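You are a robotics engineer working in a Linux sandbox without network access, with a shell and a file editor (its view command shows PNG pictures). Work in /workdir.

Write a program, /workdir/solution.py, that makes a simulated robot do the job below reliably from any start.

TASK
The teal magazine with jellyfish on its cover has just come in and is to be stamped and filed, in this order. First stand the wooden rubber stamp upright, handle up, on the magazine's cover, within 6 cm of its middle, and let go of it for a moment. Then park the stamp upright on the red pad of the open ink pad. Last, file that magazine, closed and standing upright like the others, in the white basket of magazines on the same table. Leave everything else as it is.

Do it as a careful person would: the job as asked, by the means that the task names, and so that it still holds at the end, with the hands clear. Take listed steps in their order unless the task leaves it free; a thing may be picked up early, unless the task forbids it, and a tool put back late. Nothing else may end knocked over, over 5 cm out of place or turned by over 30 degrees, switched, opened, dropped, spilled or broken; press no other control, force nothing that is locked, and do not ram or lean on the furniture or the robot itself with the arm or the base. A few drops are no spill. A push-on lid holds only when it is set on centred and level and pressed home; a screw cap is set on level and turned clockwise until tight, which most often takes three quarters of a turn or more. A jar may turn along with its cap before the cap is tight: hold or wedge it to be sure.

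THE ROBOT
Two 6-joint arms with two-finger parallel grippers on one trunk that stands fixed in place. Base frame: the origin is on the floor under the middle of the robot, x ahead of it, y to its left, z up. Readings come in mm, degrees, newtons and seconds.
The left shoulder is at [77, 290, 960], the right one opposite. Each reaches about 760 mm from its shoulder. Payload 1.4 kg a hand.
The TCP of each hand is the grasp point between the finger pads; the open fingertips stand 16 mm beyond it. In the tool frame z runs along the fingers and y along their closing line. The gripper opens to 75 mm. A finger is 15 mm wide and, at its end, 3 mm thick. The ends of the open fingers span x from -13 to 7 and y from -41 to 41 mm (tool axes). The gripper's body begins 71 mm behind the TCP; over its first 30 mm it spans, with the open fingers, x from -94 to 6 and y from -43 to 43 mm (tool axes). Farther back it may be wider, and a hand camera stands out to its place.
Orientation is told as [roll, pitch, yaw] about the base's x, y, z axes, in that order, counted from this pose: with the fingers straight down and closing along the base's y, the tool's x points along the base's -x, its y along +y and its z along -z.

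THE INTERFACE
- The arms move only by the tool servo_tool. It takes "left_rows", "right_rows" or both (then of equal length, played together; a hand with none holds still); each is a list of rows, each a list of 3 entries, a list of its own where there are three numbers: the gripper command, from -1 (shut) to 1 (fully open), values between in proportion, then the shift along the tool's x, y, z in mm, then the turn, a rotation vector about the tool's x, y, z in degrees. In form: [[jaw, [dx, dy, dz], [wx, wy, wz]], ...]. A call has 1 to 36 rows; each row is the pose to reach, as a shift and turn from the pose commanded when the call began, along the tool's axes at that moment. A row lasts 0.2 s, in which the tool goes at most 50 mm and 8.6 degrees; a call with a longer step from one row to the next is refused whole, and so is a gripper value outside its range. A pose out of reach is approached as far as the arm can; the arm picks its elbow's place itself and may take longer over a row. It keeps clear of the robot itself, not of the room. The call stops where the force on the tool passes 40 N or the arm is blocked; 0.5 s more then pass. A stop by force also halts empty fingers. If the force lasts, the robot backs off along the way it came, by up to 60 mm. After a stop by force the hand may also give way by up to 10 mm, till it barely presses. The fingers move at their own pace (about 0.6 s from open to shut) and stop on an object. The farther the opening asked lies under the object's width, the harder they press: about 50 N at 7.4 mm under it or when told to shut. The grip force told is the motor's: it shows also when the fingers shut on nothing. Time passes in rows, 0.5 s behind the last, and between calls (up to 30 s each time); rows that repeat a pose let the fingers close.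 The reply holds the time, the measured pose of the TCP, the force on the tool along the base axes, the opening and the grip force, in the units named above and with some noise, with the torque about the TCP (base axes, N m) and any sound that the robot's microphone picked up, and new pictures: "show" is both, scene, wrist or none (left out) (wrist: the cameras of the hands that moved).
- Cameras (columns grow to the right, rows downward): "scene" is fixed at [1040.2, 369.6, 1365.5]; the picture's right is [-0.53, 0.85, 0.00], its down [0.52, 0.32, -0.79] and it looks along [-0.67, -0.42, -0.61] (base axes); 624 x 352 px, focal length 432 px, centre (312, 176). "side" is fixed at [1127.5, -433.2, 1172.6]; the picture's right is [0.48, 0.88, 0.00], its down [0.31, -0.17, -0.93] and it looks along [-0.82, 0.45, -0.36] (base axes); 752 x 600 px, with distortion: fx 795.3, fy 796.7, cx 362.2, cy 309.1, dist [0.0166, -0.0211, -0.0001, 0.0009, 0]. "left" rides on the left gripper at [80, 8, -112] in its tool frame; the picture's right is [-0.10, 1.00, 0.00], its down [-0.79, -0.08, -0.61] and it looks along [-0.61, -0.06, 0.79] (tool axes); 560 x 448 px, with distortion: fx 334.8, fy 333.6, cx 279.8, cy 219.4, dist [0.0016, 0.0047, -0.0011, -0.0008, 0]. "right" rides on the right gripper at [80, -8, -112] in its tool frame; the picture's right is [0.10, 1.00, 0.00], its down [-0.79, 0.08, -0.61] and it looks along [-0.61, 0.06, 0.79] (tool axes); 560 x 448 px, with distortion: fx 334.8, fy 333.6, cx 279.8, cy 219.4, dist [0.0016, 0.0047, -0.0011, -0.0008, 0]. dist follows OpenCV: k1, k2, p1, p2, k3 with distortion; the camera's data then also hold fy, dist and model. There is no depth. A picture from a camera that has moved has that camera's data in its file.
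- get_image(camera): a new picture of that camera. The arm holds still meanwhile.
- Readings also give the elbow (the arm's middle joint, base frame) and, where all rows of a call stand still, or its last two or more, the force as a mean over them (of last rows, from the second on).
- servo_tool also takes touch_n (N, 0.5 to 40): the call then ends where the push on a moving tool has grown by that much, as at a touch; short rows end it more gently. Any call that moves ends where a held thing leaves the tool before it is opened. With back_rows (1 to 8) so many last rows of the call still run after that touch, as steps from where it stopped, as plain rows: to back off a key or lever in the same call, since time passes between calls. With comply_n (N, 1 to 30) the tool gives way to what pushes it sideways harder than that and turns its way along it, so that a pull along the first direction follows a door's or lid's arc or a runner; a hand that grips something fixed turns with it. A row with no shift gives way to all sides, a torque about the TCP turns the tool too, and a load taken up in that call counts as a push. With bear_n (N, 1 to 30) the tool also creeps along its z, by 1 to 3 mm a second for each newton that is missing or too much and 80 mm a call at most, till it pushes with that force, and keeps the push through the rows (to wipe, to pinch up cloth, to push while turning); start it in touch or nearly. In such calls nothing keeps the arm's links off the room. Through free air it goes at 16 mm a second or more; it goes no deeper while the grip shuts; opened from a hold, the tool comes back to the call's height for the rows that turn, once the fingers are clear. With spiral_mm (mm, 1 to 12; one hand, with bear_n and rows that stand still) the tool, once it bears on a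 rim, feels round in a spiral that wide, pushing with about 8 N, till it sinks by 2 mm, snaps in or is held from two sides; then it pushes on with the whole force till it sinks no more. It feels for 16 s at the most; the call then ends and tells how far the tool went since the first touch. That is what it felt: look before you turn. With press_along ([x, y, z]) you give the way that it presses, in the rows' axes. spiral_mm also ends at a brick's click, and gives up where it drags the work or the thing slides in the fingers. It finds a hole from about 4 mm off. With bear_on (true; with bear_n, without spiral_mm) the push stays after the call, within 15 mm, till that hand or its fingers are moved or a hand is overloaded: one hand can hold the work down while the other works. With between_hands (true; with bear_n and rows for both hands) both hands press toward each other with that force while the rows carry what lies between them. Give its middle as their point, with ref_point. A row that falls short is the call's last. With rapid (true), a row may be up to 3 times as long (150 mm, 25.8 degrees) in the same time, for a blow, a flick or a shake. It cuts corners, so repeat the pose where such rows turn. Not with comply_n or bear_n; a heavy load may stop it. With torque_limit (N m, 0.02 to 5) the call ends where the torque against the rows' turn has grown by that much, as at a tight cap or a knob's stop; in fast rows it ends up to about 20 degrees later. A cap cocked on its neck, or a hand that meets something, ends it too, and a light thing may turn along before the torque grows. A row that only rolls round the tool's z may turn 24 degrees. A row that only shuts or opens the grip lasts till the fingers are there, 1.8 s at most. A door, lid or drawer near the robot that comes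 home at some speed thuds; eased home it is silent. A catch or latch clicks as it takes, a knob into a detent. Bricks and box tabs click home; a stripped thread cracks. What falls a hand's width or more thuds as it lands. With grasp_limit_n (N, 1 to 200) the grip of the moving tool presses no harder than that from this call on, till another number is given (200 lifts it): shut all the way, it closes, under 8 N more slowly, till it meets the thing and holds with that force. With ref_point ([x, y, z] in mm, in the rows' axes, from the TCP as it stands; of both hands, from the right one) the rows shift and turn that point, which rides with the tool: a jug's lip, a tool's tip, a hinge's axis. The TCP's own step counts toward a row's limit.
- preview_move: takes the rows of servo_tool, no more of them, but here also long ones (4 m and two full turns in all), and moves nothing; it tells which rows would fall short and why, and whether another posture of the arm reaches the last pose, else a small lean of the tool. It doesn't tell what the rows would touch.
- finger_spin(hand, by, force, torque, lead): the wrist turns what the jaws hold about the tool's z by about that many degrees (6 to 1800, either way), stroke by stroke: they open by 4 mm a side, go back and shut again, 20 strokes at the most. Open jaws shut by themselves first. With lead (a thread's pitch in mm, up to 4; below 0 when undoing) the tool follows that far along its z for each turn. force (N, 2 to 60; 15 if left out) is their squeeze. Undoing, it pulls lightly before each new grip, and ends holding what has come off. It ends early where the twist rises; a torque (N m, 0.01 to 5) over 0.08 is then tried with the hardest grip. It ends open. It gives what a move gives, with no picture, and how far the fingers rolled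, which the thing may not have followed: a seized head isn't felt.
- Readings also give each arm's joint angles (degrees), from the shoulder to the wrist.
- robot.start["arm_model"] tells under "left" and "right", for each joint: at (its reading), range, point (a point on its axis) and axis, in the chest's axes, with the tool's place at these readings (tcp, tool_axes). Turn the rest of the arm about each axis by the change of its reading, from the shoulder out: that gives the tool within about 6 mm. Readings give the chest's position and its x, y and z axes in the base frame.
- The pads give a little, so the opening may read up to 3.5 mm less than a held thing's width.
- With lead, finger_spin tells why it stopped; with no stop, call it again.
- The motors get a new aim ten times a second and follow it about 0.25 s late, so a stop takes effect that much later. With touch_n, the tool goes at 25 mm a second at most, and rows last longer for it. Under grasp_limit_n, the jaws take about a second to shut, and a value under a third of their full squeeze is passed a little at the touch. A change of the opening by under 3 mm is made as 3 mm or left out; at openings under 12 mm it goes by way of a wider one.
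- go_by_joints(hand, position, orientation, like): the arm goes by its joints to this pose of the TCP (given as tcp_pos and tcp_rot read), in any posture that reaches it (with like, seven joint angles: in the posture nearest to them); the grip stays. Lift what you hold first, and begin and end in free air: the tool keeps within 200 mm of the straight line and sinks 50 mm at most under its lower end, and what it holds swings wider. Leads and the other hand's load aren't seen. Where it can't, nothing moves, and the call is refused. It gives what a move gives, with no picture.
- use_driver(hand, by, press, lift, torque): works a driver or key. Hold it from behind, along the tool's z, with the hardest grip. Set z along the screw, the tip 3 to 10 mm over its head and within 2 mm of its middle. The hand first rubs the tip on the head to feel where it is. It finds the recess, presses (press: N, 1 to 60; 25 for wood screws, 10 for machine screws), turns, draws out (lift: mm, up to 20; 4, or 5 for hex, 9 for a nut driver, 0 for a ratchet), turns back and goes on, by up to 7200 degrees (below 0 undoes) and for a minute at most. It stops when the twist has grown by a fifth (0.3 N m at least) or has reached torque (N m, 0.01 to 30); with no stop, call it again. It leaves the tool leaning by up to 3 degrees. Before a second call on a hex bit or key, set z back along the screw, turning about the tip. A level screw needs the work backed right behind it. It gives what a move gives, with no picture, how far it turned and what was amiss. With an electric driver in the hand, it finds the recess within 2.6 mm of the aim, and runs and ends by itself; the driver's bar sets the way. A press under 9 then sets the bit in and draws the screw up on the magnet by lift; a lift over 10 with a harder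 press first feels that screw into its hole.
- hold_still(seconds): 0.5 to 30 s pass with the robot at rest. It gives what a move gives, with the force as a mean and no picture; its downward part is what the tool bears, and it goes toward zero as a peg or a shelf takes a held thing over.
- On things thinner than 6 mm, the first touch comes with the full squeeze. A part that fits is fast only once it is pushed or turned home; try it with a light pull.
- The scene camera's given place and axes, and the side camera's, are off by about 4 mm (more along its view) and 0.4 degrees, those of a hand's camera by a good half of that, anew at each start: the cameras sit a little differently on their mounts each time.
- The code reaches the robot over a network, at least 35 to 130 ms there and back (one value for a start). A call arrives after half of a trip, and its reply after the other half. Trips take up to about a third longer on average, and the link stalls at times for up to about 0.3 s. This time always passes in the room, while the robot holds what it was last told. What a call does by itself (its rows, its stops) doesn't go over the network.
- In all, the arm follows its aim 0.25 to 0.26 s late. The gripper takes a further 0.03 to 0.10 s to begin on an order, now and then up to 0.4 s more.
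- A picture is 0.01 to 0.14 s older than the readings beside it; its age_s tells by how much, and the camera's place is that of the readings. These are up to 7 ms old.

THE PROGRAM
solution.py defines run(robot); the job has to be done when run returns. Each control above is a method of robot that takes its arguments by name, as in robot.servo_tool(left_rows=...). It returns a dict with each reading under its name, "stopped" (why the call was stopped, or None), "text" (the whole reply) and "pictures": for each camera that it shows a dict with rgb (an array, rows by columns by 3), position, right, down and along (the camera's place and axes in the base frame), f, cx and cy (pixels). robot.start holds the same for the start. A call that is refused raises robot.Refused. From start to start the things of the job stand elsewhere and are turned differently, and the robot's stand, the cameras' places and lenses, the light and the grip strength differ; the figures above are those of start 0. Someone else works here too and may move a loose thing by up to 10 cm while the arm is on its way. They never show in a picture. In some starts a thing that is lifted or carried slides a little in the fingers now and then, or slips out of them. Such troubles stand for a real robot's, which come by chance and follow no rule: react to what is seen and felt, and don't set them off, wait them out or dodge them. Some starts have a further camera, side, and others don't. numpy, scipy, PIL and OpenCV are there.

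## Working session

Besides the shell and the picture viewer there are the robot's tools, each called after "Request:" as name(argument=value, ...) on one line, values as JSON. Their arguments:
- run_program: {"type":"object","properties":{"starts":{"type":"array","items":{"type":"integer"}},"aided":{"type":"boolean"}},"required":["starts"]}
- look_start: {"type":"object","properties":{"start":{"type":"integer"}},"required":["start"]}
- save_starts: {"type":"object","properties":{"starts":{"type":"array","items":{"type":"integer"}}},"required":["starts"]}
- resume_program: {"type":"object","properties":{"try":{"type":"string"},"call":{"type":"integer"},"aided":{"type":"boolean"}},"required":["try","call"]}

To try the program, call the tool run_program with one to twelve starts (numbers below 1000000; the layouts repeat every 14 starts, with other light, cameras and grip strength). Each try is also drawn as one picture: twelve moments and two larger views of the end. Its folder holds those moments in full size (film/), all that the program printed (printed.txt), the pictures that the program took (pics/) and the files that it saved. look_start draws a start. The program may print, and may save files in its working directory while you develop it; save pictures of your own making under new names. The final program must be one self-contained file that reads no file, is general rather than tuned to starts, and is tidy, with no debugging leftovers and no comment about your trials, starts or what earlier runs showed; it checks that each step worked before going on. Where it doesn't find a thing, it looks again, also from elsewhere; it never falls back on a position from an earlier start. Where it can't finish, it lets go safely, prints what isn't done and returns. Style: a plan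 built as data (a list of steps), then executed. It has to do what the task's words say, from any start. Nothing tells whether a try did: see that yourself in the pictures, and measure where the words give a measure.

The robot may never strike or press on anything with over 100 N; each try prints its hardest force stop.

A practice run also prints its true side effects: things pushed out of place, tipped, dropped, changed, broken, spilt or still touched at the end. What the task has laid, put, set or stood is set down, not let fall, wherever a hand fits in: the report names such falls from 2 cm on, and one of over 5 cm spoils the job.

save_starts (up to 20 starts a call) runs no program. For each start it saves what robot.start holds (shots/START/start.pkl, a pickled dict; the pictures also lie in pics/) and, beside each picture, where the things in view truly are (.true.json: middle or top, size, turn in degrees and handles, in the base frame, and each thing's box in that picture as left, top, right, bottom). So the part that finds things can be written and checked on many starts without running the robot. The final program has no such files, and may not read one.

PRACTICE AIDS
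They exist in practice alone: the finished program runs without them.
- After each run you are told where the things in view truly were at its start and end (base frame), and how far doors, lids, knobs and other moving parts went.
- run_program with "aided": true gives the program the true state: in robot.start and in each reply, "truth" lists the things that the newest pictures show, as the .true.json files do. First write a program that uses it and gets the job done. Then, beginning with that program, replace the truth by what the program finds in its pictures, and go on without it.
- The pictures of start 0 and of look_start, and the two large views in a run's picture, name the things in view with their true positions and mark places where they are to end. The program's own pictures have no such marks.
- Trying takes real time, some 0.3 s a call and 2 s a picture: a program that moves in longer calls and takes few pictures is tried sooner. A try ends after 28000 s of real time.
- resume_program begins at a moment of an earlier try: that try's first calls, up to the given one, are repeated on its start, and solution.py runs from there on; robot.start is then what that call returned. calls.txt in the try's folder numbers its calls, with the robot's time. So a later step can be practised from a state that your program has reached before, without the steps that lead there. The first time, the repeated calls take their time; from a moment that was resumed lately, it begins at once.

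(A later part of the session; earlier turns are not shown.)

```bash
cd /workdir/dev && cat p5_job.py; cat wrap.py; cat build.sh brief.sh
```

```text
# ---------------------------------------------------------------- the job

def tilted(azimuth, tilt, roll):
    """A hand's rotation: fingers down, leaning out toward the azimuth, rolled about themselves."""
    return turn(Z, azimuth) @ turn(Y, -np.asarray(tilt)) @ DOWN @ turn(Z, roll)


def backed(hand, by):
    return hand @ pose(position=-by * Z)


REST = {"left": pose(tilted(20, 30, 0), (310, 390, 1090)),
        "right": pose(tilted(-20, 30, 0), (310, -390, 1090))}
LOOKOUTS = [("right", (420, -60)), ("right", (430, -330)), ("left", (450, 130)), ("right", (600, -150))]
KNOB_OPENING, EDGE_OPENING = 46.0, 56.0
EDGE_GRIP = np.transpose([-Y, -Z, X])   # fingers along the magazine's head edge, camera inward


class Job:
    def __init__(self, robot):
        self.robot, self.world = robot, World(robot.start)
        self.arms = {side: Arm(robot, self.world, side) for side in SIDES}
        self.unsure = False

    # -- seeing

    def study(self, view, wanted=()):
        """Update the estimate with a picture; gives the names of the things that it shows."""
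        world = self.world
        for name in world.holder:
            world.allow_slip(name, SLIP[name])
        seen, missing = world.observe(view)
        for name in SHAPES:
            sought = name in wanted or (name in missing and view.camera == "scene")
            if not sought or name in seen or name in world.holder:
                continue
            beside = name if name in world.anchor or name != "tray" else "magazine"
            where = (world.at(beside)[:3, 3], 130) if beside in world.anchor else ()
            if world.find(view, name, *where, strictly=name not in wanted):
                seen.append(name)
        return seen

    def look(self, camera, *wanted):
        return self.study(self.world.view(camera, self.robot.get_image(camera=camera)), wanted)

    def vantage(self, arm, points, name=None, distances=(250, 320, 400), facing=Z):
        """A pose, not the present one, from which the hand's camera has a good view of the points."""
        azimuth, tilt, roll, distance = combinations(range(-60, 91, 15), range(0, 76, 15), (-45, 0, 45), distances)
        mount, rotation = self.world.mount[arm.side], tilted(azimuth, tilt, roll)
        sight = mount[:3, 3] + distance[:, None] * (mount[:3, :3] @ unit(np.array([0, -0.3, 1])))
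        hands = pose(rotation, points.mean(0) - (rotation @ sight[..., None])[..., 0])
        value = arm.rate(hands, FULL_OPENING, others=True)
        hands, value, distance = (a[value > 10] for a in (hands, value, distance))
        if not len(hands):
            raise Trouble("the %s hand has no place to look from" % arm.side)
        ahead = place(inverse(hands @ mount), points)
        across, down = np.moveaxis(ahead[..., :2] / np.maximum(ahead[..., 2:], 1), -1, 0)
        shown = (abs(across) < 0.75) & (down > -0.6) & (down < np.where(abs(across) < 0.2, 0.2, -0.15))
        shown &= self.world.unscreened((hands @ mount)[:, None, :3, 3], name, points)
        square = np.minimum(unit((hands @ mount)[:, :3, 3] - points.mean(0)) @ facing, 0.8)
        away = norm(between(arm.hand, hands) * [1, 1, 1, 3, 3, 3])
        return hands[np.argmax(shown.mean(1) + 1.5 * square + value / 100 - distance / 2000
                               - away / 3000 - (away < 80))]

    def visit(self, side, name):
        """Take a hand's camera to where it has a good view of a thing."""
        arm, world = self.arms[side], self.world
        points = place(world.at(name), np.vstack(SHAPES[name].parts))
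        arm.travel(self.vantage(arm, points[::1 + len(points) // 24], name))

    def locate(self, name):
        """Have a hand's camera see a thing at rest: where it was, or else wherever it is."""
        for _ in range(2 * (name in self.world.anchor)):
            side = "left" if self.world.at(name)[1, 3] > 180 else "right"
            self.use_only(side)
            self.visit(side, name)
            if name in self.look(side, name):
                return
        self.world.forget(name)
        self.look("scene", name)
        for side, spot in LOOKOUTS:
            arm = self.use_only(side)
            arm.travel(self.vantage(arm, circle(90, self.world.table()) + [*spot, 0], distances=(330, 400)))
            if name in self.look(side, name):
                return
        raise Trouble("the %s is nowhere to be seen" % name)

    def survey(self):
        """Find all things, with the first pictures and then with a closer look."""
        seen = set()
        for camera in ("scene", "right", "left"):
            shown = self.study(self.world.view(camera, self.robot.start), SHAPES.keys() - self.world.anchor.keys())
            seen.update(shown if camera in SIDES else [])
        for name in SHAPES:
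            if name not in seen or name in ("pad", "stamp"):
                self.locate(name)

    # -- the arms

    def rest(self, side):
        arm = self.arms[side]
        if norm(between(arm.hand, REST[side])) > 40:
            arm.travel(REST[side])

    def use_only(self, side):
        """Get the other arm out of the way; gives this one."""
        other = SIDES[side == "left"]
        if not self.arms[other].held:
            self.rest(other)
        return self.arms[side]

    # -- the stamp

    def spot_on(self, target, arm):
        """Where the stamp's foot is to stand on the magazine or the pad."""
        where = self.world.at(target)
        if target == "pad":
            return where[:3, 3] + PAD_TOP * Z
        nearer = unit((arm.links.points[0] - where[:3, 3]) * [1, 1, 0])
        return where[:3, 3] + 30 * nearer + HALF_THICKNESS * Z

    def rate_knob_grips(self, arm, hands, **how):
        """How good these poses at the knob are, with the ways to them and up from them."""
        value = arm.rate(hands, KNOB_OPENING, **how)
        for other in (backed(hands, 25), backed(hands, 50), shifted(hands, 30 * Z)):
            value[value > 0] = np.minimum(value[value > 0], arm.rate(other[value > 0], KNOB_OPENING, **how))
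        return value

    def choose_knob_grip(self, target):
        """The arm, and its hand's pose about the knob, that do best both here and at the target."""
        world, best = self.world, (-99, None, None)
        azimuths = np.arange(-120, 121, 10.0)
        tilt, roll, depth, azimuth = (a.reshape(-1, len(azimuths)) for a in
                                      combinations(range(15, 56, 5), (0, -20, 20, -40, 40), (0, 5), azimuths))
        grips = pose(tilted(azimuth, tilt, roll)) @ pose(position=depth[..., None] * unit(np.array([0.5, 0, -1])))
        askew = heading(world.at("stamp")[:3, 0]) - heading(world.at(target)[:3, 0]) + azimuths - azimuths[:, None]
        misfit = (target == "pad") * np.maximum(abs(wrapped(askew, 180)) - 8, 0)
        for arm in self.arms.values():
            here, there = (self.rate_knob_grips(arm, shifted(grips, foot + KNOB * Z), without=["stamp"])
                           for foot in (world.at("stamp")[:3, 3], self.spot_on(target, arm)))
            there = (np.minimum(there, 18)[:, None] - misfit).max(-1)
            value = np.minimum(here, there) + 0.1 * (here + there) - abs(roll) / 10 - depth / 4 - tilt / 40
            value += 2 * (arm.side == "right")
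            if value.max() > best[0]:
                best = (value.max(), arm, grips.reshape(-1, 4, 4)[np.argmax(value)])
        if best[0] < -3:
            raise Trouble("no grip takes the stamp from its place to the %s" % target)
        return best[1:]

    def close_in(self, arm, name, camera, grasp, ways_back):
        """Bring the hand to a pose at a thing in stages, looking at each: the thing may be moved.
        grasp() gives that pose by the newest estimate."""
        planned = grasp()
        for back in ways_back:
            if name not in self.look(camera, name):
                raise Trouble("the %s is not where it was" % name)
            if norm(between(planned, grasp())) > 15:
                raise Moved("the %s has been moved" % name)
            arm.settle(back(grasp()))

    def take_stamp(self, target):
        world = self.world
        if "stamp" in world.holder:
            return
        if self.unsure:
            self.locate("stamp")
        arm, grip = self.choose_knob_grip(target)
        self.use_only(arm.side)

        def grasp():
            return shifted(grip, world.at("stamp")[:3, 3] + KNOB * Z)

        arm.travel(backed(grasp(), 50))
        arm.set_jaw(KNOB_OPENING)
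        self.close_in(arm, "stamp", arm.side, grasp, [lambda p: backed(p, 25), lambda p: p, lambda p: p])
        arm.set_jaw(0, force=30, rows=7)
        if not 22 < arm.opening < 34:
            raise Trouble("the fingers did not meet the stamp's knob")
        world.put("stamp", world.at("stamp"), spread(2, 3), arm.side)
        arm.glide(shifted(arm.hand, 35 * Z))
        self.check_hold(arm, arm.side)

    def check_hold(self, arm, *cameras):
        name = arm.held
        if not any([name in self.look(camera) for camera in cameras]):
            raise Trouble("the %s is not seen in the hand" % name)

    def set_stamp(self, target):
        world = self.world
        arm = self.arms[world.holder["stamp"]]

        def hand_for(yaw, height):
            return pose(turn(Z, yaw), self.spot_on(target, arm) + height * Z) @ inverse(arm.grip())

        yaws = np.arange(0, 360, 4.0)
        value = self.rate_knob_grips(arm, hand_for(yaws, 0))
        misfit = abs(wrapped(yaws - heading(world.at(target)[:3, 0]), 180))
        yaw = yaws[np.argmax(value - (target == "pad") * np.maximum(misfit - 8, 0.2 * misfit))]
        arm.travel(hand_for(yaw, 35), STEADY)
        for height in (12, -1.5):
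            self.check_hold(arm, arm.side)
            arm.settle(hand_for(yaw, height), within=3 if height > 0 else 4)
        foot = world.at("stamp")[:3, 3] * [1, 1, 0] + self.spot_on(target, arm) * Z
        world.put("stamp", pose(turn(Z, yaw), foot), level_spread(4, 5))
        arm.set_jaw(KNOB_OPENING + 8, rows=8)
        arm.glide(backed(arm.hand, 50))
        arm.set_jaw(FULL_OPENING)

    def stamp_stands_on(self, target):
        side = min(SIDES, key=lambda s: norm(between(self.world.hand(s), self.world.at("stamp"))[:3]))
        if "stamp" not in self.look(side, "stamp"):
            self.locate("stamp")
        own = inverse(self.world.at(target)) @ self.world.at("stamp")
        if target == "magazine":
            return norm(own[:2, 3]) < 52 and abs(own[2, 3] - HALF_THICKNESS) < 8
        return to_rectangle(place(own, rectangle(STAMP_X, STAMP_Y, 0)), PAD_X, PAD_Y).max() < 1

    # -- the magazine

    def slot(self, height, leaning=8.0):
        """The magazine's pose before the filed issues, its foot so high over the basket's floor."""
        rotation = turn(X, 90 - leaning)
        foot = [1, FRONT_FOOT - 12 + 0.1 * height, BASKET_FLOOR + height]
        return self.world.at("basket") @ pose(rotation, foot + rotation @ Y * HALF_HEIGHT)

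    def tipped(self, angle):
        """The magazine's pose when its spine is raised and it rests on the tray's far rim."""
        lying = self.world.at("magazine")
        rim = place(inverse(lying) @ self.world.at("tray"), np.array([[RIM_X - 5, 0, RIM]]))[0]
        pivot = pose(position=[min(rim[0], HALF_WIDTH), 0, -HALF_THICKNESS])
        return lying @ pivot @ pose(turn(Y, angle)) @ inverse(pivot)

    def choose_edge_grip(self, arm):
        """The hand's pose in the magazine's frame, open and shut, and the angle between the two."""
        inward, inset, swing, pitch, bank, sink = combinations(
            (30, 40, 50), (18, 24, 30), (0, -10, -20), range(14, 35, 4), (0, 6), (0, 5, 10))
        point = np.stack([inward - HALF_WIDTH, HALF_HEIGHT - inset, 0 * inward], -1)
        shut = pose(turn(Z, swing) @ EDGE_GRIP, point)
        opened = pose(turn(X, bank) @ turn(Y, pitch) @ shut[:, :3, :3], point - sink[:, None] * Z)
        lying = self.world.at("magazine")
        away = -(lying @ shut)[:, :3, 2]
        value = np.min([arm.rate(shifted(lying @ opened, by * away), EDGE_OPENING) for by in (0, 20, 45, 70)]
                       + [arm.rate(hand, 24.0, without=["magazine"]) for hand in
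                          (self.tipped(pitch) @ shut, self.slot(0) @ shut, self.slot(125) @ shut)], 0)
        score = np.minimum(value, 12) + value / 10 - pitch / 8 - bank / 4 + inward / 15 + inset / 4 - swing / 10
        best = np.argmax(score)
        if value[best] < 1:
            raise Trouble("the fingers have no room at the magazine's edge")
        return opened[best], shut[best], pitch[best]

    def take_magazine(self):
        world = self.world
        if "magazine" in world.holder:
            return
        for name in ("basket", "magazine"):
            self.use_only("left")
            self.visit("left", name)
            if name not in self.look("left", name):
                self.locate(name)
        arm = self.use_only("left")
        opened, shut, pitch = self.choose_edge_grip(arm)

        def grasp():
            return world.at("magazine") @ opened

        def back(by):
            return lambda hand: shifted(hand, -by * (world.at("magazine") @ shut)[:3, 2])

        arm.travel(back(70)(grasp()))
        arm.set_jaw(EDGE_OPENING)
        self.close_in(arm, "magazine", "scene", grasp, [back(45), back(0)])
        lifting = nudged(opened, between(opened, shut) * [1, 1, 1, 0.5, 0.5, 0.5])
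        arm.glide(self.tipped(pitch / 2) @ lifting, opening=30)
        arm.glide(shifted(self.tipped(pitch) @ shut, 12 * Z), opening=14)
        arm.set_jaw(0, rows=5)
        if not 1.5 < arm.opening < 9:
            raise Trouble("the fingers did not meet the magazine")
        world.put("magazine", arm.hand @ inverse(shut), spread(3, 1), arm.side)
        arm.glide(shifted(arm.hand, 70 * Z))
        self.check_hold(arm, "scene")

    def file_magazine(self):
        world, arm, watcher = self.world, self.arms["left"], self.arms["right"]

        def hand_for(height):
            return self.slot(height) @ inverse(arm.grip())

        arm.travel(hand_for(130), STEADY)
        points = np.vstack([place(self.slot(60), rectangle(HALF_WIDTH, HALF_HEIGHT, 8)),
                            place(world.at("basket"), rectangle(RIM_X, 30, RIM + 5) - 60 * Y)])
        watcher.travel(self.vantage(watcher, points, "magazine", (380, 450, 520), self.slot(60)[:3, 2]))
        for height in (125, 45, -2):
            self.check_hold(arm, "right", "scene")
            arm.settle(hand_for(height), within=3 if height > 0 else 5)
        arm.set_jaw(22, rows=6)
        world.put("magazine", self.slot(0, FRONT_LEAN + 2), np.array([6, 8, 2, 3, 1, 3]))
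        arm.glide(shifted(arm.hand, 75 * self.slot(0, FRONT_LEAN - 3)[:3, 1] - 10 * X))

    def magazine_is_filed(self):
        if not any(["magazine" in self.look(camera) for camera in ("right", "scene")]):
            return False
        own = inverse(self.world.at("basket")) @ self.world.at("magazine")
        return own[2, 1] > 0.88 and abs(own[0, 3]) < 25 and own[2, 3] < BASKET_FLOOR + HALF_HEIGHT + 10

    def recover(self):
        """After trouble: tell what the hands still hold, and free the empty ones."""
        for arm in self.arms.values():
            name = arm.held
            if name and arm.opening < {"stamp": 20, "magazine": 1.5}[name]:
                foot = self.world.at(name)[:3, 3] * [1, 1, 0]
                self.world.put(name, pose(position=foot + self.world.support(foot[None]) * Z), level_spread(5, 5))
            if not arm.held:
                if arm.jaw < -0.9:
                    arm.set_jaw(KNOB_OPENING)
                arm.retreat()
                arm.set_jaw(FULL_OPENING)

    def clear_hands(self):
        for side in SIDES:
            self.rest(side)


class Moved(Trouble):
    """A thing was seen at another place than the one that the step was planned for."""


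Step = namedtuple("Step", "goal actions check")
PLAN = [
    Step("find the things", [(Job.survey,)], None),
    Step("stand the stamp on the magazine's cover",
         [(Job.take_stamp, "magazine"), (Job.set_stamp, "magazine")], (Job.stamp_stands_on, "magazine")),
    Step("park the stamp on the ink pad",
         [(Job.take_stamp, "pad"), (Job.set_stamp, "pad")], (Job.stamp_stands_on, "pad")),
    Step("file the magazine in the white basket",
         [(Job.take_magazine,), (Job.file_magazine,)], (Job.magazine_is_filed,)),
    Step("take the hands clear", [(Job.clear_hands,)], None),
]


def attempt(job, step):
    """Carry out a step, anew after trouble; True once its check has passed."""
    for _ in range(4):
        try:
            if job.unsure:
                job.recover()
                if step.check and not job.world.holder and step.check[0](job, *step.check[1:]):
                    job.unsure = False
                    return True
            for action, *arguments in step.actions:
                action(job, *arguments)
            if not step.check or step.check[0](job, *step.check[1:]):
                job.unsure = False
                return True
            raise Trouble("its check failed")
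        except Trouble as trouble:
            print("Trying again to %s: %s." % (step.goal, trouble))
            job.unsure = True
    return False


def run(robot):
    job = Job(robot)
    for number, step in enumerate(PLAN):
        if not attempt(job, step):
            print("Not done: " + "; ".join(step.goal for step in PLAN[number:]) + ".")
            return
# development wrapper: logs calls and observations of dev/core.py
import sys,pickle,time,traceback,os
sys.path.insert(0,'/workdir/dev')
import core
from core import *
import dv
LOG=open('log.txt','w'); OBS=[]; CALLS=[]; S=dict(call=0,truth={},pics={},t=0,job=None)
def say(*a): print(f"[{S['call']:3d} {S['t']:5.1f}]",*a,file=LOG,flush=True)
def r1(x): return np.round(np.asarray(x,float),1).tolist()
def take_truth(rep):
    S['truth']={}
    for t in rep.get('truth') or []:
        if t['name']=='rubber stamp': S['truth']['stamp']=t
        if t['name']=='ink pad' and 'top' in t: S['truth']['pad']=t
        if t['name']=='magazine' and t.get('centre') and (t['centre'][1]<150 or 'mag' in S and norm(np.array(t['centre'])-S['mag'])<14): S['truth']['magazine']=t
    S['raw']=rep.get('truth')
class Proxy:
    def __init__(s,robot): s._r=robot; s.start=robot.start; s.Refused=robot.Refused; take_truth(robot.start); S['pics'].update(robot.start['pictures'])
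    def __getattr__(s,name):
        def f(**k):
            rep=getattr(s._r,name)(**k); S['call']+=1; S['t']=rep.get('t',S['t'])
            if rep.get('pictures'): S['pics'].update(rep['pictures']); take_truth(rep)
            if name!='get_image':
                side='left' if 'left_rows' in k else 'right'; rows=k.get(side+'_rows',[[0]])
                CALLS.append(dict(side=side,k=k,q=rep.get(side+'_joint angles'),pos=rep.get(side+'_tcp_pos'),rot=rep.get(side+'_tcp_rot'),F=rep.get(side+'_force'),stopped=rep['stopped'],t=S['t'],call=S['call'],text=rep['text'] if rep['stopped'] else ''))
                snd=[l for l in rep['text'].split('\n') if 'sound' in l.lower() or 'heard' in l.lower()]
                say(' ',side[0],len(rows),'rows',r1(rep.get(side+'_tcp_pos',0)),'w',rep.get(side+'_width'),'g',rep.get(side+'_grip_force'),'F',rep.get(side+'_force'),rep['stopped'] or '',*snd)
            return rep
        return f
def patch(cls,name,after=None,show=True):
    old=getattr(cls,name)
    def f(self,*a,**k):
        if show: say(name,*[x for x in a if isinstance(x,str)])
        t0=time.process_time(); r=old(self,*a,**k)
        if after: after(self,r,time.process_time()-t0,*a)
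        return r
    setattr(cls,name,f); return f
_study=Job.study
def study(self,view,wanted=()):
    w=self.world; pic=S['pics'][view.camera]
    if 'magazine' in w.anchor: S['mag']=w.at('magazine')[:3,3]
    rec=dict(world=pickle.dumps(w),camera=view.camera,wanted=list(wanted),pic={**pic,'rgb':cv2.imencode('.png',pic['rgb'])[1]},truth=S['raw'],call=S['call'])
    seen=_study(self,view,wanted); OBS.append(rec); o=[]
    for n in w.anchor:
        m=w.marks(view,n); x=''
        if len(m.points): off,f=w.edges(view,m,3); x=f'{len(f)}/{np.mean(f&(abs(off)<2*np.hypot(.7,.5*m.scale))):.2f}'
        t=S['truth'].get(n); e=''
        if t and n in seen:
            c=place(w.at(n),np.array([[0,0,dict(stamp=39,pad=14,magazine=-1.5)[n]]]))[0]; e=str(np.round(c-np.array(t.get('centre') or t.get('top'))).astype(int).tolist()).replace(' ','')
            if n=='stamp' and (t['tilt'] or lean(w.at(n))>1): e+=f"tilt{lean(w.at(n)):.0f}/{t['tilt']}"
        if x or n in seen: o.append(f"{n[:3]}{'+' if n in seen else '-'}{x}{e}")
    say(f'OBS{len(OBS)-1}',view.camera,' '.join(o))
    cv2.imwrite(f'obs{len(OBS)-1:02d}.jpg',dv.overlay(w,view,pic['rgb']))
    return seen
Job.study=study
for n in ('survey','locate','take_stamp','set_stamp','take_magazine','file_magazine','clear_hands','recover'):
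    if hasattr(Job,n): patch(Job,n)
for n in ('choose_knob_grip','choose_edge_grip'):
    patch(Job,n,lambda s,r,dt,*a: say('   ->',*[x.side if isinstance(x,Arm) else (r1(x[:3,3]),r1(x[:3,2]*10),r1(x[:3,1]*10)) if np.ndim(x)==2 else x for x in r],f'{dt:.0f}s'))
patch(Arm,'route',lambda s,r,dt,*a: say('  route',s.side,f'room {s.clearance(r,s.opening,s.load()).min():.0f} {dt:.0f}s'),False)
patch(Arm,'settle',lambda s,r,dt,t,*a: say('  settled',r1(between(t,s.hand))),False)
def relink(x): return (getattr(Job,x[0].__name__ if x[0].__name__!='f' else None),*x[1:]) if x else x
core.PLAN[:]=[s._replace(actions=[relink(a) for a in s.actions],check=relink(s.check)) for s in core.PLAN]
def _print(*a): say('PRINT',*a); print(*a)
core.print=_print
_ti=Trouble.__init__
Trouble.__init__=lambda s,*a: (say('TROUBLE',*a),_ti(s,*a))[1]
def run(robot):
    try: core.run(Proxy(robot))
    except Exception: say(traceback.format_exc()); print(traceback.format_exc()[-400:])
    finally: pickle.dump(OBS,open('obs.pkl','wb')); pickle.dump(({k:v for k,v in robot.start.items() if k!='pictures'},CALLS),open('calls.pkl','wb'))
cd /workdir/dev; cat p[0-9]_*.py > core.py; cp wrap.py ../solution.py
# brief.sh RUN START : log without the plain motion lines
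d=$(ls -d /workdir/runs/$(printf %03d $1)_start${2:-*}); for x in $d; do echo "== $x"; grep -v -E 'rows .*\] *$|route|choose_|settled' $x/log.txt | sed 's/, /,/g' | cut -c1-${W:-150}; done
```

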